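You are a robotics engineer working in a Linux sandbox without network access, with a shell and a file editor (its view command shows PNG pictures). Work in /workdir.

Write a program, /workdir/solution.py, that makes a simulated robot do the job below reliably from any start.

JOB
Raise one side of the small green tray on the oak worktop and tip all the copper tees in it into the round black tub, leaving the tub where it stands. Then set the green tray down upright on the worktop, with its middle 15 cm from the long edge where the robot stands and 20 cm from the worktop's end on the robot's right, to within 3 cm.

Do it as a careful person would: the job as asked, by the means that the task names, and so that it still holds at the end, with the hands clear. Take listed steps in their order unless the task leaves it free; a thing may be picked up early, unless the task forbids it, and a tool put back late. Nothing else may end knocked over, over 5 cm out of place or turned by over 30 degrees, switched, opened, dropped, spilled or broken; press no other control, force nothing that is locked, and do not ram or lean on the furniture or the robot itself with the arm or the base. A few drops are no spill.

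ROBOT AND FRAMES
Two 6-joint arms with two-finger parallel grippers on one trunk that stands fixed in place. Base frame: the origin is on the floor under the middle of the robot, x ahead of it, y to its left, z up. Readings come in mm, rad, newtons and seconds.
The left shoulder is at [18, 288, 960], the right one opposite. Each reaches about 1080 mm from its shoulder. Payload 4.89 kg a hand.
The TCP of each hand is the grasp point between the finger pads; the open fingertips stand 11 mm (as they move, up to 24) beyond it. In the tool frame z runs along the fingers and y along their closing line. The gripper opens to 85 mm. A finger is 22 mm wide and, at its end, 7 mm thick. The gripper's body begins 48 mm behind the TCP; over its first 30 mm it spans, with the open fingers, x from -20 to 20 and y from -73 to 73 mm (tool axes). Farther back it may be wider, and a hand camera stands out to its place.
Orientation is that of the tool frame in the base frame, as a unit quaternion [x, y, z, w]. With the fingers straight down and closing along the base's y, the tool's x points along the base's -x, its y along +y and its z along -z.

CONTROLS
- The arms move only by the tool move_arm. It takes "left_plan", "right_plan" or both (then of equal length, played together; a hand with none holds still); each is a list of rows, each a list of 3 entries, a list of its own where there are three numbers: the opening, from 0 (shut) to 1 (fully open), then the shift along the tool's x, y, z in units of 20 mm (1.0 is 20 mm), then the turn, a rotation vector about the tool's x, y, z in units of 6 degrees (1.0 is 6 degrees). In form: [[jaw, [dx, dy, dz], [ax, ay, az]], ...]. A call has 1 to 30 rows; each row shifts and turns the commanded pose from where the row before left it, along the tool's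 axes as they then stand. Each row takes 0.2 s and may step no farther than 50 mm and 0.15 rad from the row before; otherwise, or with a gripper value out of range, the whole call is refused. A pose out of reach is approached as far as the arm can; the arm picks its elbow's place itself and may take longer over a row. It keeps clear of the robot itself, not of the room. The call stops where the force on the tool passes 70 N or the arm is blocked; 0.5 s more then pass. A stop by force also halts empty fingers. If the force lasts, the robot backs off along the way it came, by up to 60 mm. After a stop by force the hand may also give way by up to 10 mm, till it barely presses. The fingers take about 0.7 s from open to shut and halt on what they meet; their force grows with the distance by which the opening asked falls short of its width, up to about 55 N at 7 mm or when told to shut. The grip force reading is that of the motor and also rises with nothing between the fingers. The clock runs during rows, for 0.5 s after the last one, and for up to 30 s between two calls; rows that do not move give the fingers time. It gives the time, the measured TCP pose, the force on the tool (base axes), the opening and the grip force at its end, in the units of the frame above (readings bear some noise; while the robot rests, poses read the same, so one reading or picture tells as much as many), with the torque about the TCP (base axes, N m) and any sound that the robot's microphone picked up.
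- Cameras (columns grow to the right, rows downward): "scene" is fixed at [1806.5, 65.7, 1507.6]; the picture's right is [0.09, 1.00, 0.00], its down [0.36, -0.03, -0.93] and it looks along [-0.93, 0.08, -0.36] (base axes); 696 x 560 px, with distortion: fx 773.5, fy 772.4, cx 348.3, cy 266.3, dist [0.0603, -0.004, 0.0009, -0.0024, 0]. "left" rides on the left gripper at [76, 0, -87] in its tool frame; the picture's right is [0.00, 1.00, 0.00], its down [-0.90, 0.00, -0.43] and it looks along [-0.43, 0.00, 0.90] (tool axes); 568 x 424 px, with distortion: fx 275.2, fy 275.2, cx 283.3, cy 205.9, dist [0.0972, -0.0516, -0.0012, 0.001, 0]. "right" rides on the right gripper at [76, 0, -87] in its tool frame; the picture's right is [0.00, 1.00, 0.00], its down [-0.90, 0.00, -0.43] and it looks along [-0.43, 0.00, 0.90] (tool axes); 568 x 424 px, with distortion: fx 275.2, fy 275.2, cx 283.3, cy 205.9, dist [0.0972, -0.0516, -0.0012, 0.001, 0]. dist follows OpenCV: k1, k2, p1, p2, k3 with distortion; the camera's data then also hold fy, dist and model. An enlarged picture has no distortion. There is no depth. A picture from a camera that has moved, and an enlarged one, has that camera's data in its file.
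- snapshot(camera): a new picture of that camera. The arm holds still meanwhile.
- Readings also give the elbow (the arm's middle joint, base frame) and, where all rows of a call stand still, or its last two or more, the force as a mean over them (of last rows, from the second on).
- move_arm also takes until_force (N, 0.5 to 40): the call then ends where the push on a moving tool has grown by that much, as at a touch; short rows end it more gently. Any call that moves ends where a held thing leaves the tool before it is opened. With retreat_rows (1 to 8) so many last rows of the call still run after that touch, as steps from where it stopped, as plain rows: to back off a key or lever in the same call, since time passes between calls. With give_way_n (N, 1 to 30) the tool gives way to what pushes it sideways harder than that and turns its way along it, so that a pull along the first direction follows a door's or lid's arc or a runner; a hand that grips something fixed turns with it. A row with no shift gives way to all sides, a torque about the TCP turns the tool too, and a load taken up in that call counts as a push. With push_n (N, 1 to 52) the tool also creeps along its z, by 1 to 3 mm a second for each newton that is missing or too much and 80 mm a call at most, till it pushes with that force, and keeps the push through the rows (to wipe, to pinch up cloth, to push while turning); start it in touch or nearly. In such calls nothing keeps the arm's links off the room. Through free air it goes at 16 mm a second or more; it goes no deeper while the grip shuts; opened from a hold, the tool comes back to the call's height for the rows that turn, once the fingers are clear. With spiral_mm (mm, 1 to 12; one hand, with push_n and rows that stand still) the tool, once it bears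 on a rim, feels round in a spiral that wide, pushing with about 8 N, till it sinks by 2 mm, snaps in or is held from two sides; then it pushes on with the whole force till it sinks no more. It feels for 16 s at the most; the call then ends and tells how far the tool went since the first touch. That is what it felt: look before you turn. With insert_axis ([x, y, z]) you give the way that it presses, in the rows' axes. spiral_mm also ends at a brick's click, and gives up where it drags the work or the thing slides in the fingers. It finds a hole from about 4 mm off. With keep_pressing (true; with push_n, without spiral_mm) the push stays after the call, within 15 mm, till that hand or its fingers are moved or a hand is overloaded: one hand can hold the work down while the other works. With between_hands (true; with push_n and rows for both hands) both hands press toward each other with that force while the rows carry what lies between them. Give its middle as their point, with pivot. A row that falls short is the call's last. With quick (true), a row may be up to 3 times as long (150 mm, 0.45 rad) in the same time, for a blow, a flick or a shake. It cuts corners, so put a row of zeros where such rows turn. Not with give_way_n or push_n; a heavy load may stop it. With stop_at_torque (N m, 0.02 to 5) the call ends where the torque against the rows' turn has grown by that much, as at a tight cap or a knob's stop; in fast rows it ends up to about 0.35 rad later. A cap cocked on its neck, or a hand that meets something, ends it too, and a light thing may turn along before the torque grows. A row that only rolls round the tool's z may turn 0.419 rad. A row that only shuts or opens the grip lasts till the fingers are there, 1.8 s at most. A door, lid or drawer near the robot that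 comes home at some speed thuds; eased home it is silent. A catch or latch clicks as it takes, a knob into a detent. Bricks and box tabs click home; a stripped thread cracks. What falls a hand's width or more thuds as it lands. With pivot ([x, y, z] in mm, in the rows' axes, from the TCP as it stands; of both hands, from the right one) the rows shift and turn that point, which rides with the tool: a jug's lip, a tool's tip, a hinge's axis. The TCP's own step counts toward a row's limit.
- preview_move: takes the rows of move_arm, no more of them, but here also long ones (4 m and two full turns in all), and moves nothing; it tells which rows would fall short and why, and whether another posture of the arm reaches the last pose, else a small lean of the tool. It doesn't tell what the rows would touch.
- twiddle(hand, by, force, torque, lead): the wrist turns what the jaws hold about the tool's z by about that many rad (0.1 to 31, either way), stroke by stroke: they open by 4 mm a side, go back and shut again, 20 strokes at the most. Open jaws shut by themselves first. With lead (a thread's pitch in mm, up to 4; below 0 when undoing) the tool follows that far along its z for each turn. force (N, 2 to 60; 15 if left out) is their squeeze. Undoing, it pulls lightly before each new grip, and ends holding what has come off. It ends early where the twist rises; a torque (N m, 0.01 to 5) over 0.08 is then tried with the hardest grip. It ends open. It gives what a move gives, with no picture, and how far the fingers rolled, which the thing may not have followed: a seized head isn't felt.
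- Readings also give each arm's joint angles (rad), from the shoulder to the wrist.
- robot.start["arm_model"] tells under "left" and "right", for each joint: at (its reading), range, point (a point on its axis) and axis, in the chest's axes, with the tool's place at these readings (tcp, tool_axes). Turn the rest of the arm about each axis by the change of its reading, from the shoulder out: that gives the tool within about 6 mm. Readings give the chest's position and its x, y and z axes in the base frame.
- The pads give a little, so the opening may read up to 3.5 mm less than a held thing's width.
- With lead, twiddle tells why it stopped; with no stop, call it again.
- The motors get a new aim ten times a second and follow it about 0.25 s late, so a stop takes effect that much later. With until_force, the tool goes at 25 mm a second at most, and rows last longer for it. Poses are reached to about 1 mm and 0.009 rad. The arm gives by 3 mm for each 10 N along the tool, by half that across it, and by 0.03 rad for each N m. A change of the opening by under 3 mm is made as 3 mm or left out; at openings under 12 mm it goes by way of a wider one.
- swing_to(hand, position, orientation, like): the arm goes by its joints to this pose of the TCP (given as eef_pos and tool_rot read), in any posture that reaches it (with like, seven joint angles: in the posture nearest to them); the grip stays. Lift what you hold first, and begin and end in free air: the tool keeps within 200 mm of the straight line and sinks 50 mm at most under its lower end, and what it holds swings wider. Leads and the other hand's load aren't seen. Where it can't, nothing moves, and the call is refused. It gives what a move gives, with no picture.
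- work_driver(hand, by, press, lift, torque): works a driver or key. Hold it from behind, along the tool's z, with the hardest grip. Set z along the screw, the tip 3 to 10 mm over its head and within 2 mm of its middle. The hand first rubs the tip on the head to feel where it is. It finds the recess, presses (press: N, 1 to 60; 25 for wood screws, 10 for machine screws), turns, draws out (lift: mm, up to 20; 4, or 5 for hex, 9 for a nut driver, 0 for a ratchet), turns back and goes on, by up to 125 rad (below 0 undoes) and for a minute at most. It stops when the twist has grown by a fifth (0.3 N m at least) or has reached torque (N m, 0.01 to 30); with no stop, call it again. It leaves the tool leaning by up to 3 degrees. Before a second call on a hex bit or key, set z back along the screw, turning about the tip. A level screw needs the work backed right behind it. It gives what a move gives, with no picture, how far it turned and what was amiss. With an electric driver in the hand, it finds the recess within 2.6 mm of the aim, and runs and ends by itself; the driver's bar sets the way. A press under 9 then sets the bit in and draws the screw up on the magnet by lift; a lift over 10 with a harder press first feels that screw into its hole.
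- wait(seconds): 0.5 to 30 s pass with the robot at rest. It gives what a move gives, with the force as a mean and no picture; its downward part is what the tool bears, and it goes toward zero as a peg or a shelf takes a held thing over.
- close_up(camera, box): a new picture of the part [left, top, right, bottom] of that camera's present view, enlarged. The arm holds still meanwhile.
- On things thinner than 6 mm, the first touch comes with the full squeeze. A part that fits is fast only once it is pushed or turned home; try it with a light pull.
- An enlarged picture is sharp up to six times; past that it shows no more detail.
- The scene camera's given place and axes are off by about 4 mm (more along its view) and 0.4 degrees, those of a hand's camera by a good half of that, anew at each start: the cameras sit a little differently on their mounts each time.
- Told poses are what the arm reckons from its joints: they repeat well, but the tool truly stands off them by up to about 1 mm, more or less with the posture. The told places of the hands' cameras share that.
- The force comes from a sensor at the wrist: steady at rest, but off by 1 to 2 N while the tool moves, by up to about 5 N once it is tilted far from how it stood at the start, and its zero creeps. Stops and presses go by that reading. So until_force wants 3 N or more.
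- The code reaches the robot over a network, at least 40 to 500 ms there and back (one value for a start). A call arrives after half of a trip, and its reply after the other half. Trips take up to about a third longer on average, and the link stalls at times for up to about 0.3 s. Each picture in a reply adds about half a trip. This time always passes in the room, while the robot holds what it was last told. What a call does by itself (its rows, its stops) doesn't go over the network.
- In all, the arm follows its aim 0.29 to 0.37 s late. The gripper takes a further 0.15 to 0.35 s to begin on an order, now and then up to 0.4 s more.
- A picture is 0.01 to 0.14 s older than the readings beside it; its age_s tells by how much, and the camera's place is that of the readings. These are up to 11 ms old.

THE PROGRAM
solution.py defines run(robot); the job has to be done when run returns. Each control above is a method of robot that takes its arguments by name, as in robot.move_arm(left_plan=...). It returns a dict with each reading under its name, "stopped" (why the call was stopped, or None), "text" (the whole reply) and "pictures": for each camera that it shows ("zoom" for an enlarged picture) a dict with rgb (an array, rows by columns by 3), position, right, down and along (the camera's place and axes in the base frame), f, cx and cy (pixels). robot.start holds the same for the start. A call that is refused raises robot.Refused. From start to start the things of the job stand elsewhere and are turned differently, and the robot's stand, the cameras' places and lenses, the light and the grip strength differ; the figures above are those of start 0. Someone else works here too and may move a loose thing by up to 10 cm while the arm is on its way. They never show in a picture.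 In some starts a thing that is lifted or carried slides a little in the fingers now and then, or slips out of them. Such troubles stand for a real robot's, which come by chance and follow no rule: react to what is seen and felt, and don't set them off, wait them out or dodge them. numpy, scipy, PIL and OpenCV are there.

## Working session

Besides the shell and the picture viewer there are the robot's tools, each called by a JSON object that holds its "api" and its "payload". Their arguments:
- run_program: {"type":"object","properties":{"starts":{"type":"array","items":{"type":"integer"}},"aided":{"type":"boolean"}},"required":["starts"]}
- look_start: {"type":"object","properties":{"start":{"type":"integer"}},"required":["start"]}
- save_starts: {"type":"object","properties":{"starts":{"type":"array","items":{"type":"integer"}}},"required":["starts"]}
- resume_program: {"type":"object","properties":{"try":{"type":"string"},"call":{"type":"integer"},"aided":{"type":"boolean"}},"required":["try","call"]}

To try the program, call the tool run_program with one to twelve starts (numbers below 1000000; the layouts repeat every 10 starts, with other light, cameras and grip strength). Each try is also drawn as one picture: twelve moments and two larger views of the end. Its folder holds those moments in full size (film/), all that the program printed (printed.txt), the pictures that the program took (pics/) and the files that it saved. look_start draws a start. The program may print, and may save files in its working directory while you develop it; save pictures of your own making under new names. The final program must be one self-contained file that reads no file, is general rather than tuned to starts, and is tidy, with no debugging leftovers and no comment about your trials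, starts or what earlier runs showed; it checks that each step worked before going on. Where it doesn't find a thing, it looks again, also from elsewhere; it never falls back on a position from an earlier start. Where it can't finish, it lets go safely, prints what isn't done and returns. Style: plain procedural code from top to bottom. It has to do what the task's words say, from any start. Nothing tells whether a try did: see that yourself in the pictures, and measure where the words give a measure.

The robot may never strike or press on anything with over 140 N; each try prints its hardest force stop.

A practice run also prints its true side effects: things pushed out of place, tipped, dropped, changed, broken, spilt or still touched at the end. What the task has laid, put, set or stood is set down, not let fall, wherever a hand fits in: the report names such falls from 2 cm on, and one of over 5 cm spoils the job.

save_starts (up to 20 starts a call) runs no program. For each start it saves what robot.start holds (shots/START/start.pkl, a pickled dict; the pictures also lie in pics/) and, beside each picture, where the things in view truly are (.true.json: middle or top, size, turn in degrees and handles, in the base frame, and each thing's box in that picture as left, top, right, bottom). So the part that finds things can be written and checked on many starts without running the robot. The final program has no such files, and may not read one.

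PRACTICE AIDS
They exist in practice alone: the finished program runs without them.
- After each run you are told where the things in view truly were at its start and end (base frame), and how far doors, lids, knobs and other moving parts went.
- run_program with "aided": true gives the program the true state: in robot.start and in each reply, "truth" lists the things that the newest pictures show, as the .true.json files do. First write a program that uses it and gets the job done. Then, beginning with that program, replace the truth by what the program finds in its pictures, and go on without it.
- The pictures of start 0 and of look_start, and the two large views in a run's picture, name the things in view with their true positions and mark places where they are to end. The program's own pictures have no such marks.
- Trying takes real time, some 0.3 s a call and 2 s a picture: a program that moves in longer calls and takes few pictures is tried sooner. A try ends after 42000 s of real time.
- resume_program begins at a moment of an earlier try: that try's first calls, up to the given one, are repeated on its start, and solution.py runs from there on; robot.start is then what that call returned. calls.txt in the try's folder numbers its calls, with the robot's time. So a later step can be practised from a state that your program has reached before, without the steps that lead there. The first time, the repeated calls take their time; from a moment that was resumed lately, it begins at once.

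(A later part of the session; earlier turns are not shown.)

```bash
cd /workdir && cat src/a_geom.py src/b_see.py
```

```text
"""Tips the copper tees from the green tray into the black tub and sets the tray down at its place.

The left hand carries the tray by one wall. The right hand watches, and makes room at the place if need be.
Lengths are in mm, angles in degrees, and poses are 4 x 4 matrices in the base frame.
The tray's frame stands in the middle of its underside, with x toward the end that is poured over.
"""
from itertools import product

import cv2
import numpy as np
from scipy.ndimage import map_coordinates
from scipy.optimize import least_squares, minimize
from scipy.spatial.transform import Rotation

TOP = 840.0                             # height of the worktop
PLACE = (150.0, 200.0, 0.0)             # the tray's place, from the worktop's near right corner
HALF_LENGTH, HALF_WIDTH, TRAY_HEIGHT, WALL = 80.0, 65.0, 40.0, 2.5
TUB_FOOT, TUB_RIM, TUB_HEIGHT = 80.0, 93.0, 75.0
TEE_HEIGHT = 22.0
BAR_HEIGHT = 12.0                       # the try square's wooden stock
FULL_OPENING = 85.0
TCP_TO_WRIST, WRIST_LINK, WRIST_OFFSET, ARM_LENGTH = 242.0, 100.0, 134.0, 817.0

CELL = 2.0                              # the plan view of the room in front of the robot
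PLAN = np.dstack(np.meshgrid(np.arange(250, 1150, CELL), np.arange(-750, 750, CELL), indexing="ij"))
GRIP_HEIGHT = 31.0                      # of the TCP over the tray's underside
APPROACH_OPENING, RELEASE_OPENING = 20.0, 13.0
CARRY_HEIGHT = TUB_HEIGHT + 25
NUDGE = 36.0                            # how far the try square is slid aside if it lies in the way
# Stages of the pour: tilt, and how far the tray's heel lies behind the tub's axis and over its rim.
POUR = [(50, 18, 28), (64, 32, -3), (80, 38, -20), (90, 42, -24), (112, 42, -9), (124, 40, 8), (136, 36, 32), (105, 30, 35), (50, 18, 28)]
# Grips on a long wall, the preferred ones first: how far ahead of the tray's middle, and the fingers' lean.
GRIPS = [(-5, 47), (0, 40), (-20, 45), (20, 45), (-35, 35), (-5, 25)]
LOOK_SHIFTS = [(0, 0, 0), (90, 60, 30), (-70, -50, 50), (60, -110, 60)]
DOWN = np.diag([-1.0, 1.0, -1.0, 1.0])  # fingers down, camera on the robot's side


# ---------------------------------------------------------------- geometry

def frame(origin=(0, 0, 0), axes="z", angles=0.0):
    pose = np.eye(4)
    pose[:3, :3] = Rotation.from_euler(axes, angles, degrees=True).as_matrix()
    pose[:3, 3] = origin
    return pose


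def transform(pose, points):
    """Points (n x 3) given in one pose's frame, or in each of a stack of poses, in the base frame."""
    return np.asarray(points, float) @ np.swapaxes(pose[..., :3, :3], -1, -2) + pose[..., None, :3, 3]


def raised(pose, height):
    return frame((0, 0, height)) @ pose


def heading(pose):
    """The direction of the x axis, from -360 to 0: about the span through which the left wrist can turn the tray."""
    return np.degrees(np.arctan2(-pose[0, 1], pose[1, 1])) % 360 - 360


def apart(pose, other):
    return np.linalg.norm(pose[:2, 3] - other[:2, 3])


def ring(radius, height, count=48):
    turn = np.linspace(0, 2 * np.pi, count, endpoint=False)
    return np.c_[radius * np.cos(turn), radius * np.sin(turn), np.full(count, height)]


def tub_points():
    return np.vstack([ring(TUB_FOOT, 0), ring(TUB_RIM, TUB_HEIGHT)])


def tray_points(heights=(0, TRAY_HEIGHT), inset=0.0):
    """The tray's rounded corners."""
    x, y = HALF_LENGTH - inset - 7, HALF_WIDTH - inset - 7
    return np.vstack([ring(7, z, 8) + (a, b, 0) for z in heights for a in (-x, x) for b in (-y, y)])


def hand_balls(opening):
    """Balls (x, y, z, radius) in the tool frame that cover the fingers, the gripper, its camera and the wrist."""
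    gap, back = opening / 2, 12 * (opening / FULL_OPENING) ** 2
    finger = [(x, gap + 3.5, z - back, 6.5) for x in (-6, 6) for z in (18, 9, 0, -9)]
    finger += [(x, y, z, 10) for x in (-11, 11) for y, z in np.linspace((gap + 9, -24 - back), (12, -70), 4)]
    finger += [(x, y, z, 11) for x in (-6, 6) for y, z in np.linspace((gap + 19, -25 - back), (51 + 0.3 * gap, -65 - back), 4)]
    finger += [(0, 30, -78, 20), (0, 16, -68, 23)]
    body = [(0, 0, z, 41) for z in range(-105, -280, -28)] + [(-45, 0, -95, 26), (81, 0, -98, 22)]
    return np.array(finger + [(x, -y, z, r) for x, y, z, r in finger] + body, float)


def arm_shape(job, hand, tools, opening):
    """For a stack of tool poses: the middles and radii of balls round hand and wrist, the slack that is left
    to the arm's limits (as a length), and the roll of the last joint."""
    base = job["bases"][hand]
    offset = -WRIST_OFFSET if hand == "left" else WRIST_OFFSET
    tool_x, tool_z = tools[:, :3, 0], tools[:, :3, 2]
    wrist = tools[:, :3, 3] - TCP_TO_WRIST * tool_z
    x, y = (wrist - base)[:, :2].T
    swing = np.arctan2(y, x) - np.arcsin(offset / np.maximum(np.hypot(x, y), WRIST_OFFSET))
    across = np.c_[-np.sin(swing), np.cos(swing), np.zeros(len(tools))]
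    link = np.cross(tool_z, across)
    bend = np.linalg.norm(link, axis=1) + 1e-9
    link /= bend[:, None]
    knuckle = wrist - WRIST_LINK * link
    forearm = knuckle - offset * across
    stretch = np.linalg.norm(forearm - base, axis=1)
    roll = np.degrees(np.arctan2((np.cross(tool_x, link) * tool_z).sum(1), -(link * tool_x).sum(1)))
    slack = np.min([ARM_LENGTH - 5 - stretch, stretch - 250, 200 * (bend - 0.3), 2 * (158 - abs(roll))], axis=0)
    balls = hand_balls(opening)
    joints = np.stack([wrist - 50 * link, knuckle - 20 * link, (knuckle + forearm) / 2, forearm - 0.15 * offset * across], 1)
    return np.concatenate([transform(tools, balls[:, :3]), joints], 1), np.r_[balls[:, 3], 46, 46, 52, 70], slack, roll


def tool_pose(job, hand):
    pose = frame(job["readings"][hand + "_eef_pos"])
    pose[:3, :3] = Rotation.from_quat(job["readings"][hand + "_tool_rot"]).as_matrix()
    return pose


# ---------------------------------------------------------------- pictures

def take_picture(job, camera):
    return interpret(job, job["robot"].snapshot(camera=camera)["pictures"][camera])


def interpret(job, picture):
    """Adds masks (0 to 1) of what the pixels show, and of those that the hands do not hide."""
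    rgb = cv2.GaussianBlur(np.asarray(picture["rgb"], np.float32), (0, 0), 0.8)
    red, green, blue = cv2.split(rgb)
    hue, saturation, value = cv2.split(cv2.cvtColor(rgb, cv2.COLOR_RGB2HSV))
    hue = (hue + 120) % 360 - 120
    warmth = value * (red - blue) * (abs(hue - 35) < 15)
    oak = warmth >= np.percentile(warmth, 85)
    oak_hue, oak_saturation, oak_value = (max(float(np.median(part[oak])), 1e-3) for part in (hue, saturation, value))
    hue, saturation, value = hue - oak_hue, saturation / oak_saturation, value / oak_value
    glaring_oak = (green > 200) & (red > green - 15) & (green > blue + 28)
    masks = {
        "green": ((green - np.maximum(red, blue)) / (green + 15) - 0.03) / 0.12,
        "black": np.minimum((0.42 - saturation * value) / 0.2, (0.8 - value) / 0.2),
        "copper": (red > 0.95 * green) & (red > 1.15 * blue + 8) & (value > 0.25),
        "bare": (abs(hue) < 12) & (saturation > 0.55) & (value > 0.25) | glaring_oak,
        "brown": (hue < -14) & (hue > -50) & (saturation > 0.4) & (value > 0.2),
        "open": unhidden(job, picture),
    }
    masks = {name: np.clip(np.float32(mask), 0, 1) for name, mask in masks.items()}
    return dict(picture, light=np.log(red + green + 20), **masks)


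def unhidden(job, picture):
    height, width = picture["rgb"].shape[:2]
    pixels = np.dstack(np.meshgrid(np.arange(1.5, width, 4), np.arange(1.5, height, 4)))
    lens = np.array([[picture["f"], 0, picture["cx"]], [0, picture.get("fy", picture["f"]), picture["cy"]], [0, 0, 1]])
    slopes = cv2.undistortPoints(pixels.reshape(-1, 1, 2), lens, np.array(picture.get("dist", np.zeros(5)), float))[:, 0]
    rays = slopes @ [picture["right"], picture["down"]] + picture["along"]
    rays /= np.linalg.norm(rays, axis=1, keepdims=True)
    hidden = np.zeros(len(rays), bool)
    for hand in ("left", "right"):
        middles, radii, _, _ = arm_shape(job, hand, tool_pose(job, hand)[None], job["readings"][hand + "_opening"])
        offsets = middles[0] - picture["position"]
        tangents = (offsets ** 2).sum(1) - (radii + 3) ** 2
        hidden |= (rays @ offsets[tangents > 0].T > np.sqrt(tangents[tangents > 0])).any(1)
    return cv2.resize(np.float32(~hidden).reshape(pixels.shape[:2]), (width, height))


def project(picture, points):
    offsets = points - picture["position"]
    depth = np.maximum(offsets @ picture["along"], 1.0)
    x, y = offsets @ picture["right"] / depth, offsets @ picture["down"] / depth
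    x, y = np.array([x, y]) / np.maximum(np.hypot(x, y) / 20, 1)
    k1, k2, p1, p2, k3 = picture.get("dist", np.zeros(5))
    r = np.minimum(x * x + y * y, 1.8)
    gain = 1 + r * (k1 + r * (k2 + r * k3))
    u = x * gain + 2 * p1 * x * y + p2 * (r + 2 * x * x)
    v = y * gain + 2 * p2 * x * y + p1 * (r + 2 * y * y)
    return np.stack([picture["cx"] + picture["f"] * u, picture["cy"] + picture.get("fy", picture["f"]) * v], -1)


def sample(image, pixels):
    return cv2.remap(image, np.float32(pixels), None, cv2.INTER_LINEAR)


def plan_view(picture, image, height=0.0):
    """An image from this picture's camera, laid out on the plane at that height over the worktop."""
    return sample(image, project(picture, np.dstack([PLAN, np.full(PLAN.shape[:2], TOP + height)])))


def silhouette(picture, points):
    mask = np.zeros(picture["rgb"].shape[:2], np.float32)
    return cv2.fillConvexPoly(mask, cv2.convexHull(np.int32(np.round(project(picture, points)))), 1)


def distance_to(mask):
    return CELL * np.minimum(cv2.distanceTransform(np.uint8(~mask), cv2.DIST_L2, 5), 1000)


# ---------------------------------------------------------------- finding things

def outline_matches(picture, colour, pose, points, reach):
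    """Follows the outline that a convex thing should have and seeks the edge of its colour within reach of it.
    Gives spots on the thing, the outline's normals there, the edge's pixels, mm per pixel, and the count in view."""
    pixels = project(picture, transform(pose, points))
    hull = cv2.convexHull(np.float32(pixels), returnPoints=False)[:, 0]
    ends = np.r_[hull, hull[0]]
    sides = np.diff(pixels[ends], axis=0)
    run = np.r_[0, np.cumsum(np.linalg.norm(np.diff(points[ends], axis=0), axis=1) + 1e-6)]
    marks = np.interp(np.linspace(0, run[-1], 120, endpoint=False), run, np.arange(len(run)))
    side, share = marks.astype(int), marks[:, None] % 1
    spots = points[ends[side]] * (1 - share) + points[ends[side + 1]] * share
    normals = sides[side, ::-1] * (1, -1) / (np.linalg.norm(sides[side], axis=1, keepdims=True) + 1e-9)
    places = transform(pose, spots)
    scale = np.linalg.norm(places - picture["position"], axis=1) / picture["f"]
    steps = np.linspace(-1, 1, 81) * (reach / scale[:, None] + 4)
    lines = project(picture, places)[:, None] + steps[..., None] * normals[:, None]
    shade, in_view = sample(picture[colour], lines), sample(picture["open"], lines) > 0.9
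    balance = np.cumsum(np.where(shade > 0.5, 3, 1) * (shade - 0.5), axis=1)
    balance -= np.minimum.accumulate(balance, axis=1)
    edge, each = balance.argmax(1), np.arange(len(spots))
    close = abs(steps - steps[each, edge, None]) < 3.5
    contrast = np.where(close, shade, 0).max(1) - np.where(close, shade, 1).min(1)
    found = (balance.max(1) > 0) & (edge < 80) & (contrast > 0.6) & (in_view | ~close).all(1)
    return spots[found], normals[found], lines[each, edge][found], scale[found], (found | in_view[:, 40]).sum()


def misfits(pose, offsets, pictures, matches):
    return np.concatenate([((project(picture, transform(pose, spots) + offset) - edges) * normals).sum(1) * scale
                           for picture, offset, (spots, normals, edges, scale, _) in zip(pictures, offsets, matches)])


def fit_outline(pictures, colour, points, posed, guess, reaches=(30, 20, 12, 8, 5)):
    """Varies the three values of posed(values) till the thing's outline lies on the edges in the pictures.
    Each camera may be a little off its told place, a far one more. Gives the pose and the share of the outline that agrees."""
    values = guess = np.r_[guess, np.zeros(3 * len(pictures))]
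    trust = [700 / np.linalg.norm(picture["position"] - posed(guess)[:3, 3]) for picture in pictures]
    firmness = np.repeat([0.25] + trust, 3)
    for reach in reaches:
        matches = [outline_matches(picture, colour, frame(offset) @ posed(values), points, reach)
                   for picture, offset in zip(pictures, values[3:].reshape(-1, 3))]
        fit = least_squares(lambda v: np.r_[np.arcsinh(misfits(posed(v), v[3:].reshape(-1, 3), pictures, matches) * 5 / reach),
                                            0.5 * firmness * (v - guess)], values)
        values = fit.x
    agreeing = (abs(misfits(posed(values), values[3:].reshape(-1, 3), pictures, matches)) < 3).sum()
    return posed(values), agreeing / max(sum(match[-1] for match in matches), 60)


def green_area(pictures, tray):
    """The pixels of green within the tray's silhouette, less a share of those that show something else."""
    return [np.vdot(silhouette(picture, transform(tray, tray_points())) * picture["open"], picture["green"] - 0.1) for picture in pictures]


def standing(values):
    return frame((values[0], values[1], TOP), "z", values[2])


def likeliest_spot(pictures, colour, points, turns):
    """Where on the worktop (x, y, turn) the colour fills the thing's shape best and ends round it."""
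    votes = [[plan_view(picture, (picture[colour] - 0.5) * picture["open"], height) for height in (0, points[:, 2].max())]
             for picture in pictures]
    filled = np.min(votes, axis=1).sum(0).clip(-0.3, 0.5)
    best = []
    for turn in turns:
        corners = transform(frame(angles=turn), points)[:, 1::-1] / CELL + 70
        inside = cv2.fillConvexPoly(np.zeros((141, 141), np.float32), cv2.convexHull(np.int32(np.round(corners))), 1)
        around = cv2.dilate(inside, np.ones((25, 25))) - inside
        score = cv2.filter2D(filled, -1, inside / inside.sum() - around / around.sum(), borderType=cv2.BORDER_REPLICATE)
        best.append((score.max(), *PLAN.reshape(-1, 2)[score.argmax()], turn))
    return max(best)[1:]


def find_tray(pictures):
    x, y, turn = likeliest_spot(pictures, "green", tray_points(), range(-180, 0, 10))
    tray, agreement = fit_outline(pictures, "green", tray_points(), standing, (x, y, turn))
    return tray if agreement > 0.65 else None


def find_held_tray(pictures, tool, grip):
    def slid(values):
        return tool @ frame((values[0], 0, values[1]), "y", values[2]) @ np.linalg.inv(grip)

    pixel_areas = [(np.linalg.norm(tool[:3, 3] - picture["position"]) / picture["f"]) ** 2 for picture in pictures]
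    rough = minimize(lambda v: 0.5 * v @ v - np.dot(pixel_areas, green_area(pictures, slid(v))), np.zeros(3), method="Nelder-Mead",
                     options={"initial_simplex": np.vstack([np.full(3, -3), 9 * np.eye(3)]), "xatol": 0.5, "fatol": 20}).x
    tray, agreement = fit_outline(pictures, "green", tray_points(), slid, rough, (8, 5))
    return tray if agreement > 0.4 else None


def find_tub(pictures):
    pictures = [dict(picture, open=picture["open"] * (1 - cv2.dilate(picture["green"], np.ones((9, 9))))) for picture in pictures]
    tub, agreement = fit_outline(pictures, "black", tub_points(), lambda v: standing((v[0], v[1], 0)),
                                 likeliest_spot(pictures, "black", tub_points(), [0]))
    return tub if agreement > 0.35 else None


def find_corner(pictures):
    """The worktop's near right corner, as a frame along its edges: two bright-sided edges meet there, and
    they lie alike in the plan views of all pictures. The last picture gives the exact place."""
    rises = []
    for picture in pictures:
        light = cv2.GaussianBlur(plan_view(picture, picture["light"]), (0, 0), 1)
        seen = cv2.erode(plan_view(picture, picture["open"]), np.ones((11, 11))) > 0.9
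        rises.append(np.dstack([np.where(seen, np.roll(light, -2, axis) - np.roll(light, 2, axis), 0.03) for axis in (0, 1)]))
    edges = np.min([cv2.dilate(np.float32(np.clip(rise / 0.1, 0, 1)), np.ones((3, 3))) for rise in rises], axis=0)
    size, best = edges.shape[1::-1], []
    for turn in np.arange(-10, 10.5, 1.0):
        warp = cv2.getRotationMatrix2D((size[0] / 2, size[1] / 2), -turn, 1)
        near, end = cv2.split(cv2.warpAffine(edges, warp, size))
        score = (cv2.blur(near, (200, 1), anchor=(0, 0)) - 0.5 * cv2.blur(near, (20, 1), anchor=(19, 0))).clip(0)
        score *= cv2.blur(end, (1, 200), anchor=(0, 0))
        _, peak, _, at = cv2.minMaxLoc(score)
        best.append((peak, *(PLAN[0, 0] + CELL * (cv2.invertAffineTransform(warp) @ (*at, 1))[::-1]), turn))
    peak, *values = max(best)
    if peak < 0.25:
        return None
    corner, along, across = standing(values), np.arange(10, 400, 4.0), np.arange(-12, 12.1, 0.5)
    shifts = []
    for axis in (0, 1):
        local = np.stack(np.meshgrid(across, along)[::1 - 2 * axis], -1)
        rise = read_plan(rises[-1][..., axis], local @ corner[:2, :2].T + corner[:2, 3])
        clear = np.ptp(rise, axis=1) > 0.08
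        if clear.sum() < 20:
            return None
        shifts.append((along[clear], across[rise[clear].argmax(1)]))
    (y, x_shift), (x, y_shift) = shifts
    fit = least_squares(lambda v: np.r_[v[0] - np.radians(v[2]) * y - x_shift, v[1] + np.radians(v[2]) * x - y_shift],
                        [np.median(x_shift), np.median(y_shift), 0], loss="cauchy").x
    return corner @ frame((fit[0], fit[1], 0), "z", fit[2])


def read_plan(image, points):
    cells = (points[..., :2] - PLAN[0, 0]) / CELL
    return map_coordinates(image, np.moveaxis(cells, -1, 0), order=1, mode="nearest")
```

```bash
cd /workdir && cat src/b_map.py src/c_plan.py
```

```text
def copper_within(picture, rim):
    """The pixels within the rim of a vessel that show copper, and about how many square mm they cover."""
    copper = silhouette(picture, rim) * picture["copper"] * picture["open"]
    return copper, copper.sum() * ((rim.mean(0) - picture["position"]) @ picture["along"] / picture["f"]) ** 2


def tray_mouth(tray):
    return transform(tray, tray_points([TRAY_HEIGHT], 8))


def find_tees(pictures, tray):
    """The cells of the plan view in which copper shows inside the standing tray."""
    copper = sum(plan_view(picture, copper_within(picture, tray_mouth(tray))[0], TEE_HEIGHT / 2) for picture in pictures)
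    return cv2.morphologyEx(np.uint8(copper > 0.5), cv2.MORPH_OPEN, np.ones((3, 3))) > 0


def tees_show_in_tub(pictures, tub):
    mouth = transform(tub, ring(TUB_RIM - 8, TUB_HEIGHT))
    return max(copper_within(dict(picture, open=picture["open"] * (1 - picture["black"])), mouth)[1] for picture in pictures) > 200


def find_bar(job, picture):
    """The two ends of the middle line of the try square's stock, the one nearer to the tray's place first."""
    brown = plan_view(picture, picture["brown"] * picture["open"], BAR_HEIGHT) > 0.5
    brown &= on_worktop(job) & (np.linalg.norm(PLAN - job["place"][:2, 3], axis=2) < 220)
    count, labels = cv2.connectedComponents(cv2.morphologyEx(np.uint8(brown), cv2.MORPH_CLOSE, np.ones((5, 5))))
    for label in range(1, count):
        corners = cv2.boxPoints(cv2.minAreaRect(np.float32(PLAN[labels == label])))
        if np.linalg.norm(corners[0] - corners[1]) > np.linalg.norm(corners[1] - corners[2]):
            corners = np.roll(corners, 1, axis=0)
        if 8 < np.linalg.norm(corners[0] - corners[1]) < 36 and np.linalg.norm(corners[1] - corners[2]) > 60:
            return sorted([corners[:2].mean(0), corners[2:].mean(0)], key=lambda end: np.linalg.norm(end - job["place"][:2, 3]))
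    return None


def on_worktop(job):
    return ((PLAN - job["corner"][:2, 3]) @ job["corner"][:2, :2] > 0).all(2)


def map_clutter(job, pictures, tray):
    """Notes where other things cover the oak, as layers of (distance to them, height of their top).
    What lies on a bench is taken to be about as tall as it is wide."""
    seen, bare = np.zeros((2, *PLAN.shape[:2]), bool)
    for picture in pictures:
        known = silhouette(picture, transform(job["tub"], 1.1 * tub_points()))
        known += silhouette(picture, transform(tray, tray_points(inset=-8)))
        visible = picture["open"] * (known == 0)
        seen |= plan_view(picture, visible, BAR_HEIGHT) > 0.9
        bare |= plan_view(picture, visible * picture["bare"], BAR_HEIGHT) > 0.5
    job["covered"] = np.where(seen, ~bare, job["covered"]) & on_worktop(job)
    depth = distance_to(~job["covered"])
    job["clutter"] = [(np.maximum(np.linalg.norm(PLAN - job["tub"][:2, 3], axis=2) - TUB_RIM, 0), TOP + TUB_HEIGHT)]
    for width, height in ((7, 18), (38, 50), (62, 85)):
        thing = job["covered"] & (distance_to(depth > width / 2) < 0.75 * width)
        job["clutter"].append((distance_to(thing), TOP + height))


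# ---------------------------------------------------------------- planning

def room(layers, middles, radii):
    """The least gap between balls and the layers, for each pose of a stack."""
    gaps = [np.hypot(read_plan(distance, middles), np.maximum(middles[..., 2] - top, 0)) - radii for distance, top in layers]
    return np.min(gaps, axis=(0, 2))


def path_margin(job, hand, tools, opening, layers):
    """The least gap that the arm keeps to the layers and to its own limits along a path of the tool."""
    middles, radii, slack, roll = arm_shape(job, hand, np.array(tools), opening)
    if (abs(np.diff(roll)) > 60).any():
        return -100.0
    return min(slack.min(), room(layers, middles, radii).min())


def wall_grip(side, along, lean):
    """The tool's pose in the tray's frame: astride a long wall, leaning back so that the pour ends short of level."""
    return frame((along, side * (HALF_WIDTH - WALL / 2), GRIP_HEIGHT), "YX", (-lean, 180))


def tray_path(stations):
    """Tray poses through stations of (x, y, z, heading, tilt). The point is the heel: the foot of the pouring wall."""
    points = [stations[0]]
    for here, there in zip(stations, stations[1:]):
        count = int(np.ceil(np.linalg.norm(np.subtract(there, here) / (24, 24, 24, 6.5, 5)) + 1e-6))
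        points.extend(np.linspace(here, there, count + 1)[1:])
    return np.array([frame(point[:3], "ZY", point[3:]) @ frame((-HALF_LENGTH, 0, 0)) for point in points])


def station_of(tray):
    tilt = np.degrees(np.arctan2(-tray[2, 0], tray[2, 2]))
    return (*transform(tray, [(HALF_LENGTH, 0, 0)])[0], heading(tray), tilt)


def pour_stations(job, way, lift):
    """The pour with this heading. The lift keeps the wrist off the worktop while the tray is tilted most."""
    heels = [(-behind, 0, TUB_HEIGHT + over + np.interp(tilt, (105, 136), (0, lift))) for tilt, behind, over in POUR]
    return [(*heel, way, stage[0]) for heel, stage in zip(transform(job["tub"] @ frame(angles=way), heels), POUR)]


def plan_route(job, start, end, grip):
    """The margin and the stations of a way within reach: the tray may turn early or late, stay tilted, or pass nearer to the robot."""
    middle, turn = np.add(start, end) / 2, end[3] - start[3]
    best = (-np.inf, None)
    for nearer, tilt, early in product((0, 0.05, 0.1, 0.16, 0.23), (middle[4], max(start[4], end[4])), (0, 0.25, -0.25, 0.5, -0.5)):
        x, y = middle[:2] + nearer * (job["bases"]["left"][:2] - middle[:2])
        route = [start, (x, y, middle[2], middle[3] + early * turn, tilt), end]
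        margin = path_margin(job, "left", tray_path(route) @ grip, WALL, job["clutter"])
        best = max(best, (margin, route), key=lambda option: option[0])
        if margin > 12:
            break
    return best


def plan_pour(job, station, grip):
    """The pour that suits the arm best: its merit, the route to it from this station, and its stations, or None if there is no room."""
    layers = job["clutter"] + [(distance_to(on_worktop(job)), TOP)]
    options = []
    for way in range(-350, 0, 10):
        for lift in (90, 70, 50, 30, 15, 0):
            stations = pour_stations(job, way, lift)
            margin = path_margin(job, "left", tray_path(stations) @ grip, WALL, layers)
            if margin < 4:
                break
            options.append((min(margin, 18) - 0.15 * lift - 0.04 * abs(way - station[3]), stations))
    for merit, stations in sorted(options, key=lambda option: -option[0])[:12]:
        margin, route = plan_route(job, station, stations[0], grip)
        if margin > 4:
            return merit, route, stations
    return -np.inf, None, None


def plan_place(job, grip):
    """The cost and the pose of the best spot for the tray within the tolerance of its place; no pose if there is no room."""
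    shifts = [(x, y, 0) for x in range(-18, 19, 3) for y in range(-18, 19, 3) if np.hypot(x, y) < 20]
    ways = np.arange(-135, -44, 5)
    trays = np.repeat([frame(job["place"][:3, 3], "z", way) for way in ways], len(shifts), axis=0)
    trays[:, :3, 3] += np.tile(shifts, (len(ways), 1))
    x, y = HALF_LENGTH - 6, HALF_WIDTH - 6
    outline = [point for t in np.linspace(-1, 1, 15) for s in (-1, 1) for point in ((t * x, s * y, 6), (s * x, t * y, 6))]
    middles, radii, slack, _ = arm_shape(job, "left", trays @ grip, RELEASE_OPENING)
    slack_above = arm_shape(job, "left", raised(trays, CARRY_HEIGHT) @ grip, WALL)[2]
    margin = np.min([slack, slack_above, room(job["clutter"], middles, radii), room(job["clutter"], transform(trays, outline), 6)], axis=0)
    cost = np.tile(np.linalg.norm(shifts, axis=1), len(ways)) + 0.2 * np.repeat(abs(ways + 90), len(shifts))
    cost += 1.2 * np.maximum(12 - margin, 0) + 2 * np.maximum(6 - margin, 0) + 100 * (margin < 2)
    return cost.min(), trays[cost.argmin()] if cost.min() < 100 else None


def plan_grip(job, to_pour):
    """The tray's pose, either way round, and a grip with room for the fingers that suits what comes next."""
    layers = job["clutter"] + [(distance_to(job["tees"]), TOP + TEE_HEIGHT)]
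    options = []
    for side in (1, -1):
        for rank, (along, lean) in enumerate(GRIPS):
            grip = wall_grip(side, along, lean)
            place_cost, spot = plan_place(job, grip)
            for tray in (job["tray"], job["tray"] @ frame(angles=180)):
                margin = path_margin(job, "left", [raised(tray @ grip, z) for z in (0, 40, 120)], APPROACH_OPENING, layers)
                if margin < -4:
                    continue
                merit, goal = plan_pour(job, station_of(raised(tray, CARRY_HEIGHT)), grip)[:2] if to_pour else (0, spot)
                merit += 3 * min(margin, 8) - min(place_cost, 100) / 3 - 1.5 * rank
                merit -= 30 * sum(apart(tray @ grip, miss) < 15 for miss in job["missed grips"])
                if goal is not None:
                    options.append((merit, tray, grip))
    if not options:
        raise RuntimeError("there is no room to grip the tray and " + ("tip it" if to_pour else "set it down at its place"))
    return max(options, key=lambda option: option[0])[1:]
```

```bash
cd /workdir && cat src/d_act.py src/z_debug.py
```

```text
# ---------------------------------------------------------------- moving

def move(job, hand, tools, opening, step=45.0, turn=8.0, **options):
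    """Takes the tool through these poses in rows of at most step and turn. Gives why it was stopped, or None."""
    rows, aims, here = [], [], tool_pose(job, hand)
    for there in tools:
        shift = here[:3, :3].T @ (there[:3, 3] - here[:3, 3])
        swing = Rotation.from_matrix(here[:3, :3].T @ there[:3, :3]).as_rotvec(degrees=True)
        count = int(np.ceil(max(np.linalg.norm(shift) / step, np.linalg.norm(swing) / turn, 1)))
        for done in range(count):
            along = Rotation.from_rotvec(-swing * done / count, degrees=True).apply(shift / count)
            rows.append([opening / FULL_OPENING, (along / 20).tolist(), (swing / count / 6).tolist()])
        aims.extend(np.linspace(here[:3, 3], there[:3, 3], count + 1)[1:])
        here = there
    for first in range(0, len(rows), 30):
        job["readings"].update(job["robot"].move_arm(**{hand + "_plan": rows[first:first + 30]}, **options))
        if job["readings"]["stopped"]:
            return job["readings"]["stopped"]
        if np.linalg.norm(tool_pose(job, hand)[:3, 3] - aims[:first + 30][-1]) > 15:
            return "stopped short of its aim"
    return None


def travel(job, hand, tools, opening):
    stopped = move(job, hand, tools, opening)
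    if stopped:
        raise RuntimeError(f"the {hand} arm was {stopped}")


def set_jaws(job, hand, opening):
    """Gives the opening that the fingers came to."""
    job["readings"].update(job["robot"].move_arm(**{hand + "_plan": [[opening / FULL_OPENING, [0, 0, 0], [0, 0, 0]]]}))
    return job["readings"][hand + "_opening"]


def withdraw(job, hand):
    """Takes an empty hand straight up, out from among the things."""
    tool = tool_pose(job, hand)
    if tool[2, 3] < TOP + 150:
        opening = np.clip(job["readings"][hand + "_opening"], RELEASE_OPENING, FULL_OPENING)
        move(job, hand, [raised(tool, 8), raised(tool, 25), raised(tool, TOP + 160 - tool[2, 3])], float(opening), step=35)


def holding(job):
    return job["grip"] is not None and 1.0 < job["readings"]["left_opening"] < 7.0


def carry(job, trays, **options):
    """Moves the held tray through these poses. Tells whether it got there and is still held."""
    return not move(job, "left", [tray @ job["grip"] for tray in trays], 0, **options) and holding(job)


def held_tray(job):
    return tool_pose(job, "left") @ np.linalg.inv(job["grip"])


def check_grip(job):
    """Looks how the tray now sits in the fingers: its wall can slide and turn between the pads. Gives the pictures."""
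    pictures = [take_picture(job, "left"), take_picture(job, "right")]
    tray = find_held_tray(pictures, tool_pose(job, "left"), job["grip"])
    if tray is not None:
        job["grip"] = np.linalg.inv(tray) @ tool_pose(job, "left")
    return pictures


# ---------------------------------------------------------------- the steps of the job

def survey(job):
    """Looks down with both hands, from further places if need be, till worktop, tub and tray are found. Gives the pictures."""
    withdraw(job, "left")
    withdraw(job, "right")
    for shift in LOOK_SHIFTS:
        for hand, lookout in (("left", (630, 160, TOP + 350)), ("right", (610, -360, TOP + 350))):
            travel(job, hand, [frame(np.add(lookout, shift), "y", 8) @ DOWN], FULL_OPENING)
        pictures = [take_picture(job, "left"), take_picture(job, "right")]
        if job["corner"] is None:
            job["corner"] = find_corner([job["right view"], pictures[1]])
        job.update({"right view": pictures[1], "tub": find_tub(pictures), "tray": find_tray(pictures)})
        missing = [name for name in ("corner", "tub", "tray") if job[name] is None]
        if not missing:
            job.update(place=job["corner"] @ frame(PLACE), tees=find_tees(pictures, job["tray"]))
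            map_clutter(job, pictures, job["tray"])
            return pictures
    raise RuntimeError("not found on the worktop: " + ", ".join(missing))


def watch(job):
    """Puts the right hand where its camera sees the tray's place, the tub and the carried tray."""
    travel(job, "right", [frame(job["place"][:3, 3] + (35, -150, 330), "XY", (31, 8)) @ DOWN], FULL_OPENING)


def nudge_square(job, bar):
    """Slides the try square by its stock a little away from the tray's place."""
    near, far = bar
    along = (far - near) / np.linalg.norm(far - near)
    tool = frame((*(near + far) / 2, TOP + 28), "ZX", (np.degrees(np.arctan2(along[1], along[0])), 180))
    away = near + along * max((job["place"][:2, 3] - near) @ along, 0) - job["place"][:2, 3]
    travel(job, "right", [raised(tool, 120)], 60)
    bar = find_bar(job, take_picture(job, "right"))
    if bar is None or abs(transform(np.linalg.inv(tool), np.c_[bar, (0, 0)])[:, 1]).max() > 12:
        return
    travel(job, "right", [raised(tool, 30)], 45)
    if move(job, "right", [tool], 45, step=5, until_force=6):
        return
    if 12 < set_jaws(job, "right", 8) < 32:
        job["nudged"] = True
        move(job, "right", [frame((*NUDGE * away / np.linalg.norm(away), 0)) @ tool], 8, step=5, until_force=12)
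    set_jaws(job, "right", 45)


def pick_up(job, to_pour):
    """Takes the tray by a wall, making sure on the way down that tray and tub still stand there. Tells whether it is held."""
    tray, grip = plan_grip(job, to_pour)
    for height in (115, 48):
        travel(job, "left", [raised(tray @ grip, height)], APPROACH_OPENING)
        pictures = [take_picture(job, "left"), take_picture(job, "right")]
        seen, agreement = fit_outline(pictures[:1], "green", tray_points(), standing, (*tray[:2, 3], heading(tray)))
        tub = find_tub(pictures)
        if agreement < 0.6 or apart(seen, tray) > 14 or (tub is not None and apart(tub, job["tub"]) > 15):
            return False
        tray = seen
    move(job, "left", [raised(tray @ grip, 42), tray @ grip], APPROACH_OPENING, step=5, until_force=6)
    if tool_pose(job, "left")[2, 3] > TOP + GRIP_HEIGHT + 4 or not 1 < set_jaws(job, "left", 0) < 7:
        job["missed grips"].append(tray @ grip)
        release(job)
        return False
    job.update(tray=tray, grip=np.linalg.inv(tray) @ tool_pose(job, "left"))
    away = (tray[:3, 3] - job["tub"][:3, 3]) / apart(tray, job["tub"])
    aside = frame(away * np.clip(TUB_RIM + HALF_LENGTH + 35 - apart(tray, job["tub"]), 0, 15)) @ tray
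    return carry(job, [raised(tray, 6), raised(aside, 20), raised(aside, CARRY_HEIGHT)], step=20)


def pour(job):
    """Raises the tray's back end over the tub till the tees slide out. Tells whether the tray is seen to be empty."""
    station, aimed = station_of(held_tray(job)), False
    for _ in range(6):
        _, route, stations = plan_pour(job, station, job["grip"])
        if stations is None or job["grip"][2, 3] > GRIP_HEIGHT + 16:
            return False
        if aimed:
            job["poured"] = True
            if not (carry(job, tray_path(route + stations[1:4])) and carry(job, tray_path(stations[3:7]), turn=1.3)
                    and carry(job, tray_path(stations[6:]))):
                return False
        elif not carry(job, tray_path(route)):
            return False
        station = stations[0]
        pictures = check_grip(job)
        tub = find_tub(pictures)
        if tub is not None:
            aimed, job["tub"] = apart(tub, job["tub"]) < 15, tub
            map_clutter(job, pictures[1:], held_tray(job))
        if job["poured"] and copper_within(pictures[0], tray_mouth(held_tray(job)))[1] < 150:
            return True
        if tub is None:
            return False
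    return False


def set_down(job, spot):
    """Carries the tray over the things to this spot, lowers it till the worktop bears it, and lets go."""
    tray = held_tray(job)
    if apart(tray, spot) > 20:
        lifted = station_of(raised(tray, max(TOP + CARRY_HEIGHT - transform(tray, tray_points())[:, 2].min(), 0)))
        route = plan_route(job, (*lifted[:4], min(lifted[4], 50)), station_of(raised(spot, CARRY_HEIGHT)), job["grip"])[1]
        if not carry(job, tray_path([station_of(tray), lifted] + route)):
            return
    for height in (32, 10):
        if held_tray(job)[2, 3] > TOP + height + 3:
            check_grip(job)
            if not carry(job, [raised(spot, max(held_tray(job)[2, 3] - TOP - 5, height)), raised(spot, height)], step=18):
                return
    move(job, "left", [raised(spot, -16) @ job["grip"]], 0, step=2, until_force=4.5)
    release(job)


def release(job):
    set_jaws(job, "left", RELEASE_OPENING)
    job["grip"] = None


def let_go(job):
    """Frees the left hand: a tray that it still holds goes back where it stood, or else straight down."""
    if holding(job):
        set_down(job, job["tray"])
    if holding(job):
        move(job, "left", [raised(tool_pose(job, "left"), TOP - held_tray(job)[2, 3] - 16)], 0, step=3, until_force=4.5)
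    if job["grip"] is not None:
        release(job)


def do_job(job):
    """Looks, does what is still to do, and looks again, till the empty tray is seen standing at its place."""
    for _ in range(10):
        pictures = survey(job)
        empty = job["poured"] and job["tees"].sum() * CELL ** 2 < 200
        job.update(tipped=empty and tees_show_in_tub(pictures, job["tub"]), placed=empty and apart(job["tray"], job["place"]) < 24)
        if job["placed"]:
            return
        bar = None if job["nudged"] else find_bar(job, pictures[1])
        if bar is not None and plan_place(job, wall_grip(1, *GRIPS[1]))[0] > 22 and np.linalg.norm(bar[0] - job["place"][:2, 3]) < 110:
            nudge_square(job, bar)
            continue
        watch(job)
        map_clutter(job, pictures + [take_picture(job, "right")], job["tray"])
        if pick_up(job, not empty) and (empty or pour(job)):
            spot = plan_place(job, job["grip"])[1]
            if spot is not None:
                set_down(job, spot)
        let_go(job)
    raise RuntimeError("too many attempts failed")


def run(robot):
    start = robot.start
    job = {"robot": robot, "readings": dict(start), "corner": None, "grip": None, "missed grips": [],
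           "nudged": False, "poured": False, "tipped": False, "placed": False, "covered": np.zeros(PLAN.shape[:2], bool),
           "bases": {hand: np.add(start["chest position"], start["arm_model"][hand]["point"][0]) for hand in ("left", "right")}}
    job["right view"] = interpret(job, start["pictures"]["right"])
    try:
        do_job(job)
    except (RuntimeError, robot.Refused) as trouble:
        print(f"Stopped: {trouble}.")
        let_go(job)
        withdraw(job, "left")
        withdraw(job, "right")
    print("Done: the tees are in the tub." if job["tipped"] else "Not done: the tees were not seen to have gone into the tub.")
    print("Done: the empty tray stands at its place." if job["placed"] else "Not done: the empty tray was not seen at its place.")


# ================= debug only
import pickle as _pk, time as _tm
_D = {"n": 0, "truth": {}, "tees": []}
def _log(*a):
    with open("log.txt", "a") as f: f.write(" ".join(map(str, a)) + "\n")
def _note(r):
    if "truth" in r:
        _D["truth"].update({t["name"]: t for t in r["truth"]})
def _p(T): return None if T is None else "(%.1f %.1f %.1f h%.1f)" % (*T[:3, 3], heading(T))
def _t(n):
    t = _D["truth"].get(n)
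    return t and (t["centre"], t["yaw"], t["tilt"])
class _Robot:
    def __init__(s, r): s.r = r; s.start = r.start; s.Refused = r.Refused; _note(r.start)
    def __getattr__(s, n): return getattr(s.r, n)
    def snapshot(s, **k):
        r = s.r.snapshot(**k); _note(r); return r
    def move_arm(s, **k):
        r = s.r.move_arm(**k); _note(r); h = "left" if "left_plan" in k else "right"
        _log("  mv", r["t"], h, len(k[h + "_plan"]), r[h + "_eef_pos"], "F", r[h + "_contact_force"], "open", r[h + "_opening"], r[h + "_finger_force"], (r["stopped"] or "")[:90],
             [l for l in r["text"].split("\n") if not l.startswith(("left_", "right_", "left joints", "right joints", "t:", "chest", "stopped"))] or "")
        return r
def _wrap(name, after):
    f = globals()[name]
    def g(*a, **k):
        t0 = _tm.process_time(); r = f(*a, **k); _D["dt"] = _tm.process_time() - t0
        q = after(r, *a)
        return r if q is None else q[0]
    globals()[name] = g
def _pic(r, job, picture):
    _D["n"] += 1
    keep = {k: v for k, v in job["readings"].items() if k.endswith(("eef_pos", "tool_rot", "opening"))}
    import sys
    f = sys._getframe(); who = []
    while f: who.append(f.f_code.co_name); f = f.f_back
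    who = [w for w in who if w in ("survey", "nudge_square", "pick_up", "pour", "set_down", "do_job", "run")][0]
    pic = dict(picture, rgb=cv2.imencode(".png", np.ascontiguousarray(picture["rgb"]))[1])
    _pk.dump(dict(pic=pic, readings=keep, bases=job["bases"], truth=dict(_D["truth"]), who=who, grip=job["grip"]), open("p%02d.pkl" % _D["n"], "wb"))
_wrap("interpret", _pic)
def _tray(r, *a):
    _log("find_tray", _D["n"], _p(r), _t("tees tray"))
    t = _t("tees tray")
    if ORACLE and (r is None or apart(r, frame(t[0])) > 15): return [standing((*t[0][:2], t[1]))]
def _tub(r, *a):
    _log("find_tub", _D["n"], _p(r), _t("mixing tub"))
    t = _t("mixing tub")
    if ORACLE and (r is None or apart(r, frame(t[0])) > 15): return [standing((*t[0][:2], 0))]
def _corner(r, *a):
    _log("find_corner", _p(r))
    if ORACLE:
        c = _D["truth"]["oak worktop"]["top"]; c = standing((c[0] - 300, c[1] - 600, 0))
        if r is None or apart(r, c) > 15: return [c]
_wrap("find_tray", _tray); _wrap("find_tub", _tub); _wrap("find_corner", _corner)
_wrap("fit_outline", lambda r, *a: _log("   fit", a[1], _D["n"], _p(r[0]), "%.2f" % r[1]))
_wrap("find_bar", lambda r, *a: _log("find_bar", None if r is None else np.round(r, 1).tolist(), _t("try square")))
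_wrap("find_tees", lambda r, *a: _log("find_tees", r.sum() * 4))
_wrap("copper_within", lambda r, *a: _log("   copper", round(float(r[1]))))
_wrap("plan_pour", lambda r, *a: _log("   plan_pour %.1f" % r[0], r[2] and (r[2][6][3], round(r[2][6][2] - 947)), "dt %.1f" % _D["dt"]))
_wrap("plan_place", lambda r, *a: _log("   plan_place %.1f" % r[0], _p(r[1]), "dt %.1f" % _D["dt"]))
_wrap("plan_grip", lambda r, *a: _log("plan_grip", _p(r[0]), r[1][:3, 3], "lean %.0f dt %.1f" % (np.degrees(np.arctan2(r[1][0, 2], -r[1][2, 2])), _D["dt"])))
_wrap("check_grip", lambda r, job: _log("check_grip", job["grip"][:3, 3].round(1), "lean %.1f" % np.degrees(np.arctan2(job["grip"][0, 2], -job["grip"][2, 2])),
      "centre", transform(held_tray(job), [(0, 0, 20)])[0].round(1), "tilt %.1f" % np.degrees(np.arccos(min(1, held_tray(job)[2, 2]))), _t("tees tray")))
for _n in ("pick_up", "pour", "set_down", "nudge_square"):
    _wrap(_n, lambda r, *a, _n=_n: _log("==", _n, r))
_run = run
def run(robot):
    _run(_Robot(robot))
```

```bash
cd /workdir && for d in runs/011_*/; do echo == $d; grep -E "^  mv" $d/log.txt | grep -vE "\] open [0-9.]+ [0-9.]+ *$" | cut -c1-230; grep -E "check_grip|^==|plan_grip" $d/log.txt | cut -c1-150; done
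```

```text
== runs/011_start100/
  mv 38.2 left 30 [731.6, 36.2, 1008.3] F [1.5, -2.9, -3.5] open 2.4 37.4  ['heard: thud']
  mv 62.1 left 14 [618.2, -242.4, 892.7] F [0.8, -1.0, 0.7] open 2.4 36.9 stopped in row 8 (left hand): the force on the tool changed by as much as was asked; the c 
plan_grip (713.9 251.6 840.0 h-270.1) [ -5.   -63.75  31.  ] lean 47 dt 2.3
== pick_up True
check_grip [ -7.1 -63.   38.7] lean 41.2 centre [ 725.9  -80.2 1008.9] tilt 44.4 None
check_grip [ -7.5 -63.   38.3] lean 42.5 centre [ 721.9  -74.5 1016.4] tilt 51.3 None
== pour True
check_grip [ -9.2 -63.   49.4] lean 34.5 centre [ 681.6 -255.2  951.9] tilt 8.0 None
check_grip [ -7.8 -63.   51.6] lean 32.4 centre [ 681.4 -250.1  889.8] tilt 2.3 None
== set_down None
== runs/011_start101/
  mv 60.0 left 30 [602.7, 138.3, 975.5] F [0.1, 0.8, -2.4] open 2.4 45.2  ['heard: thud']
  mv 81.5 left 13 [568.0, -185.9, 887.5] F [-0.4, -0.6, 0.7] open 2.4 45.5 stopped in row 5 (left hand): the force on the tool changed by as much as was asked; the c 
== nudge_square None
plan_grip (576.3 302.0 840.0 h-270.3) [ -5.   -63.75  31.  ] lean 47 dt 2.4
== pick_up True
check_grip [ -6.3 -63.9  32.9] lean 46.1 centre [ 646.4   36.7 1013.4] tilt 48.8 None
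check_grip [ -5.8 -63.9  34.1] lean 45.6 centre [ 645.7   39.5 1017.1] tilt 49.7 None
== pour True
check_grip [ -2.6 -63.9  40.1] lean 40.4 centre [ 630.8 -195.3  954.6] tilt 5.7 None
check_grip [  0.2 -63.9  41. ] lean 37.3 centre [ 631.9 -194.9  891.7] tilt 2.7 None
== set_down None
== runs/011_start102/
  mv 58.2 left 13 [692.1, -248.8, 878.8] F [-1.8, 0.4, -0.3] open 2.3 52.5 stopped in row 6 (left hand): the force on the tool changed by as much as was asked; the c 
plan_grip (620.9 220.9 840.0 h-89.9) [-5.   63.75 31.  ] lean 47 dt 2.6
== pick_up True
check_grip [-9.7 64.7 25. ] lean 48.2 centre [ 616.5  -24.5 1015.4] tilt 50.4 None
check_grip [-7.6 64.7 31.8] lean 48.3 centre [ 629.8  -26.5 1014.5] tilt 50.1 None
== pour True
check_grip [-1.  64.7 31.8] lean 44.4 centre [ 627.3 -242.8  959.9] tilt 3.6 None
check_grip [ 0.6 64.7 34. ] lean 41.5 centre [ 627.3 -246.4  890.6] tilt 3.3 None
== set_down None
== runs/011_start103/
  mv 68.4 left 13 [614.0, -285.3, 899.9] F [0.7, -0.5, -0.6] open 2.3 55.5 stopped in row 12 (left hand): the force on the tool changed by as much as was asked; the  
plan_grip (672.6 153.8 840.0 h-270.0) [ -5.   -63.75  31.  ] lean 47 dt 2.6
== pick_up True
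check_grip [ -7.  -64.2  33.9] lean 46.5 centre [ 702.6  -70.3 1014.2] tilt 49.8 None
check_grip [-11.4 -64.2  37.1] lean 45.1 centre [ 701.2  -69.6 1011.2] tilt 48.5 None
== pour True
check_grip [-12.4 -64.1  62.1] lean 39.6 centre [ 679.6 -302.4  936.1] tilt 5.5 None
check_grip [-18.6 -64.1  67.9] lean 45.6 centre [ 679.8 -300.4  884.8] tilt 6.1 None
== set_down None
== runs/011_start104/
  mv 91.3 left 13 [570.7, -250.2, 877.1] F [1.1, -2.6, 3.7] open 2.5 36.9 stopped in row 7 (left hand): the force on the tool changed by as much as was asked; the c 
== nudge_square None
plan_grip (585.2 253.9 840.0 h-270.0) [ -5.   -63.75  31.  ] lean 47 dt 2.6
== pick_up True
check_grip [ -7.2 -63.9  32.9] lean 47.9 centre [ 635.6  -40.8 1015.1] tilt 50.6 None
check_grip [ -6.7 -63.9  32.5] lean 47.8 centre [ 634.6  -40.6 1018.1] tilt 50.2 None
== pour True
check_grip [ -4.5 -63.9  35.6] lean 45.1 centre [ 633.2 -250.6  956.7] tilt 2.9 None
check_grip [ -1.7 -64.   35.9] lean 42.4 centre [ 634.8 -249.9  892.7] tilt 2.5 None
== set_down None
== runs/011_start105/
  mv 60.1 left 13 [614.0, -306.0, 880.9] F [-0.8, -0.6, 0.2] open 2.3 46.8 stopped in row 6 (left hand): the force on the tool changed by as much as was asked; the c 
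plan_grip (672.9 241.1 840.0 h-270.1) [  0.   -63.75  31.  ] lean 40 dt 2.7
== pick_up True
check_grip [  3.6 -64.3  30.8] lean 39.4 centre [ 669.   -34.2 1018.5] tilt 49.0 None
check_grip [  3.7 -64.3  31.4] lean 39.3 centre [ 670.5  -22.2 1017.4] tilt 50.1 None
== pour True
check_grip [  3.3 -64.3  36.4] lean 33.3 centre [ 677.8 -304.5  954. ] tilt 6.0 None
check_grip [  4.  -64.3  36.8] lean 31.9 centre [ 678.6 -301.3  892.9] tilt 1.1 None
== set_down None
== runs/011_start106/
  mv 39.5 left 30 [586.8, 80.9, 975.5] F [1.1, 1.1, -0.3] open 2.4 39.5  ['heard: thud']
  mv 60.6 left 13 [568.3, -236.2, 880.0] F [-1.5, -0.1, -1.5] open 2.4 38.9 stopped in row 4 (left hand): the force on the tool changed by as much as was asked; the c 
plan_grip (656.6 249.3 840.0 h-269.9) [ -5.   -63.75  31.  ] lean 47 dt 2.6
== pick_up True
check_grip [ -4.6 -63.2  29.4] lean 47.7 centre [ 643.4   -5.6 1018.6] tilt 50.5 None
check_grip [ -5.1 -63.2  27.9] lean 47.3 centre [ 639.9   -6.1 1017.3] tilt 49.8 None
== pour True
check_grip [ -3.5 -63.2  30.3] lean 44.0 centre [ 629.2 -248.7  958.1] tilt 3.5 None
check_grip [ -3.  -63.2  31.6] lean 42.2 centre [ 631.  -249.8  891.1] tilt 1.6 None
== set_down None
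== runs/011_start107/
  mv 58.3 left 14 [691.0, -240.1, 877.6] F [-1.0, 0.4, 1.3] open 2.4 31.9 stopped in row 9 (left hand): the force on the tool changed by as much as was asked; the c 
plan_grip (624.6 197.1 840.0 h-90.0) [-5.   63.75 31.  ] lean 47 dt 2.5
== pick_up True
check_grip [-6.2 63.9 37.1] lean 46.7 centre [ 653.   -51.9 1012.6] tilt 50.0 None
check_grip [-10.1  63.9  33.2] lean 45.4 centre [ 643.   -50.3 1017.3] tilt 48.6 None
== pour True
check_grip [-10.1  64.   33.1] lean 44.1 centre [ 625.7 -250.5  959.3] tilt 1.0 None
check_grip [-10.3  63.9  38. ] lean 42.1 centre [ 627.9 -252.1  887.5] tilt 2.1 None
== set_down None
== runs/011_start108/
  mv 77.1 left 14 [682.9, -204.1, 880.5] F [0.8, 2.0, 1.5] open 2.4 30.7 stopped in row 4 (left hand): the force on the tool changed by as much as was asked; the c 
== nudge_square None
plan_grip (573.6 302.1 840.0 h-89.8) [-5.   63.75 31.  ] lean 47 dt 2.3
== pick_up True
check_grip [-8.5 63.9 27. ] lean 47.1 centre [ 6.2670e+02 -1.0000e-01  1.0162e+03] tilt 50.4 None
check_grip [-8.2 63.9 27.5] lean 47.1 centre [ 628.8   -3.1 1016.9] tilt 50.1 None
== pour True
check_grip [-3.1 63.9 29.2] lean 43.0 centre [ 618.1 -201.1  959. ] tilt 4.0 None
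check_grip [-1.2 63.9 30.5] lean 40.4 centre [ 619.9 -204.7  889.9] tilt 2.9 None
== set_down None
== runs/011_start109/
  mv 43.6 left 30 [572.1, 66.0, 971.7] F [-2.4, -0.4, -1.8] open 2.4 42.2  ['heard: thud']
  mv 68.5 left 13 [570.8, -238.2, 896.7] F [-1.9, 0.9, 0.1] open 2.4 42.2 stopped in row 9 (left hand): the force on the tool changed by as much as was asked; the c 
plan_grip (618.9 215.9 840.0 h-269.9) [ -5.   -63.75  31.  ] lean 47 dt 2.5
== pick_up True
check_grip [ -8.3 -63.6  42.1] lean 45.5 centre [ 646.4  -27.9 1008. ] tilt 48.4 None
check_grip [-13.2 -63.6  43.9] lean 39.4 centre [ 635.1  -24.  1011.6] tilt 44.0 None
== pour True
check_grip [ -6.8 -63.6  46.8] lean 32.6 centre [ 634.3 -244.6  958. ] tilt 7.2 None
check_grip [ -9.9 -63.5  58.3] lean 32.6 centre [ 634.3 -250.9  880.7] tilt 0.1 None
== set_down None
```

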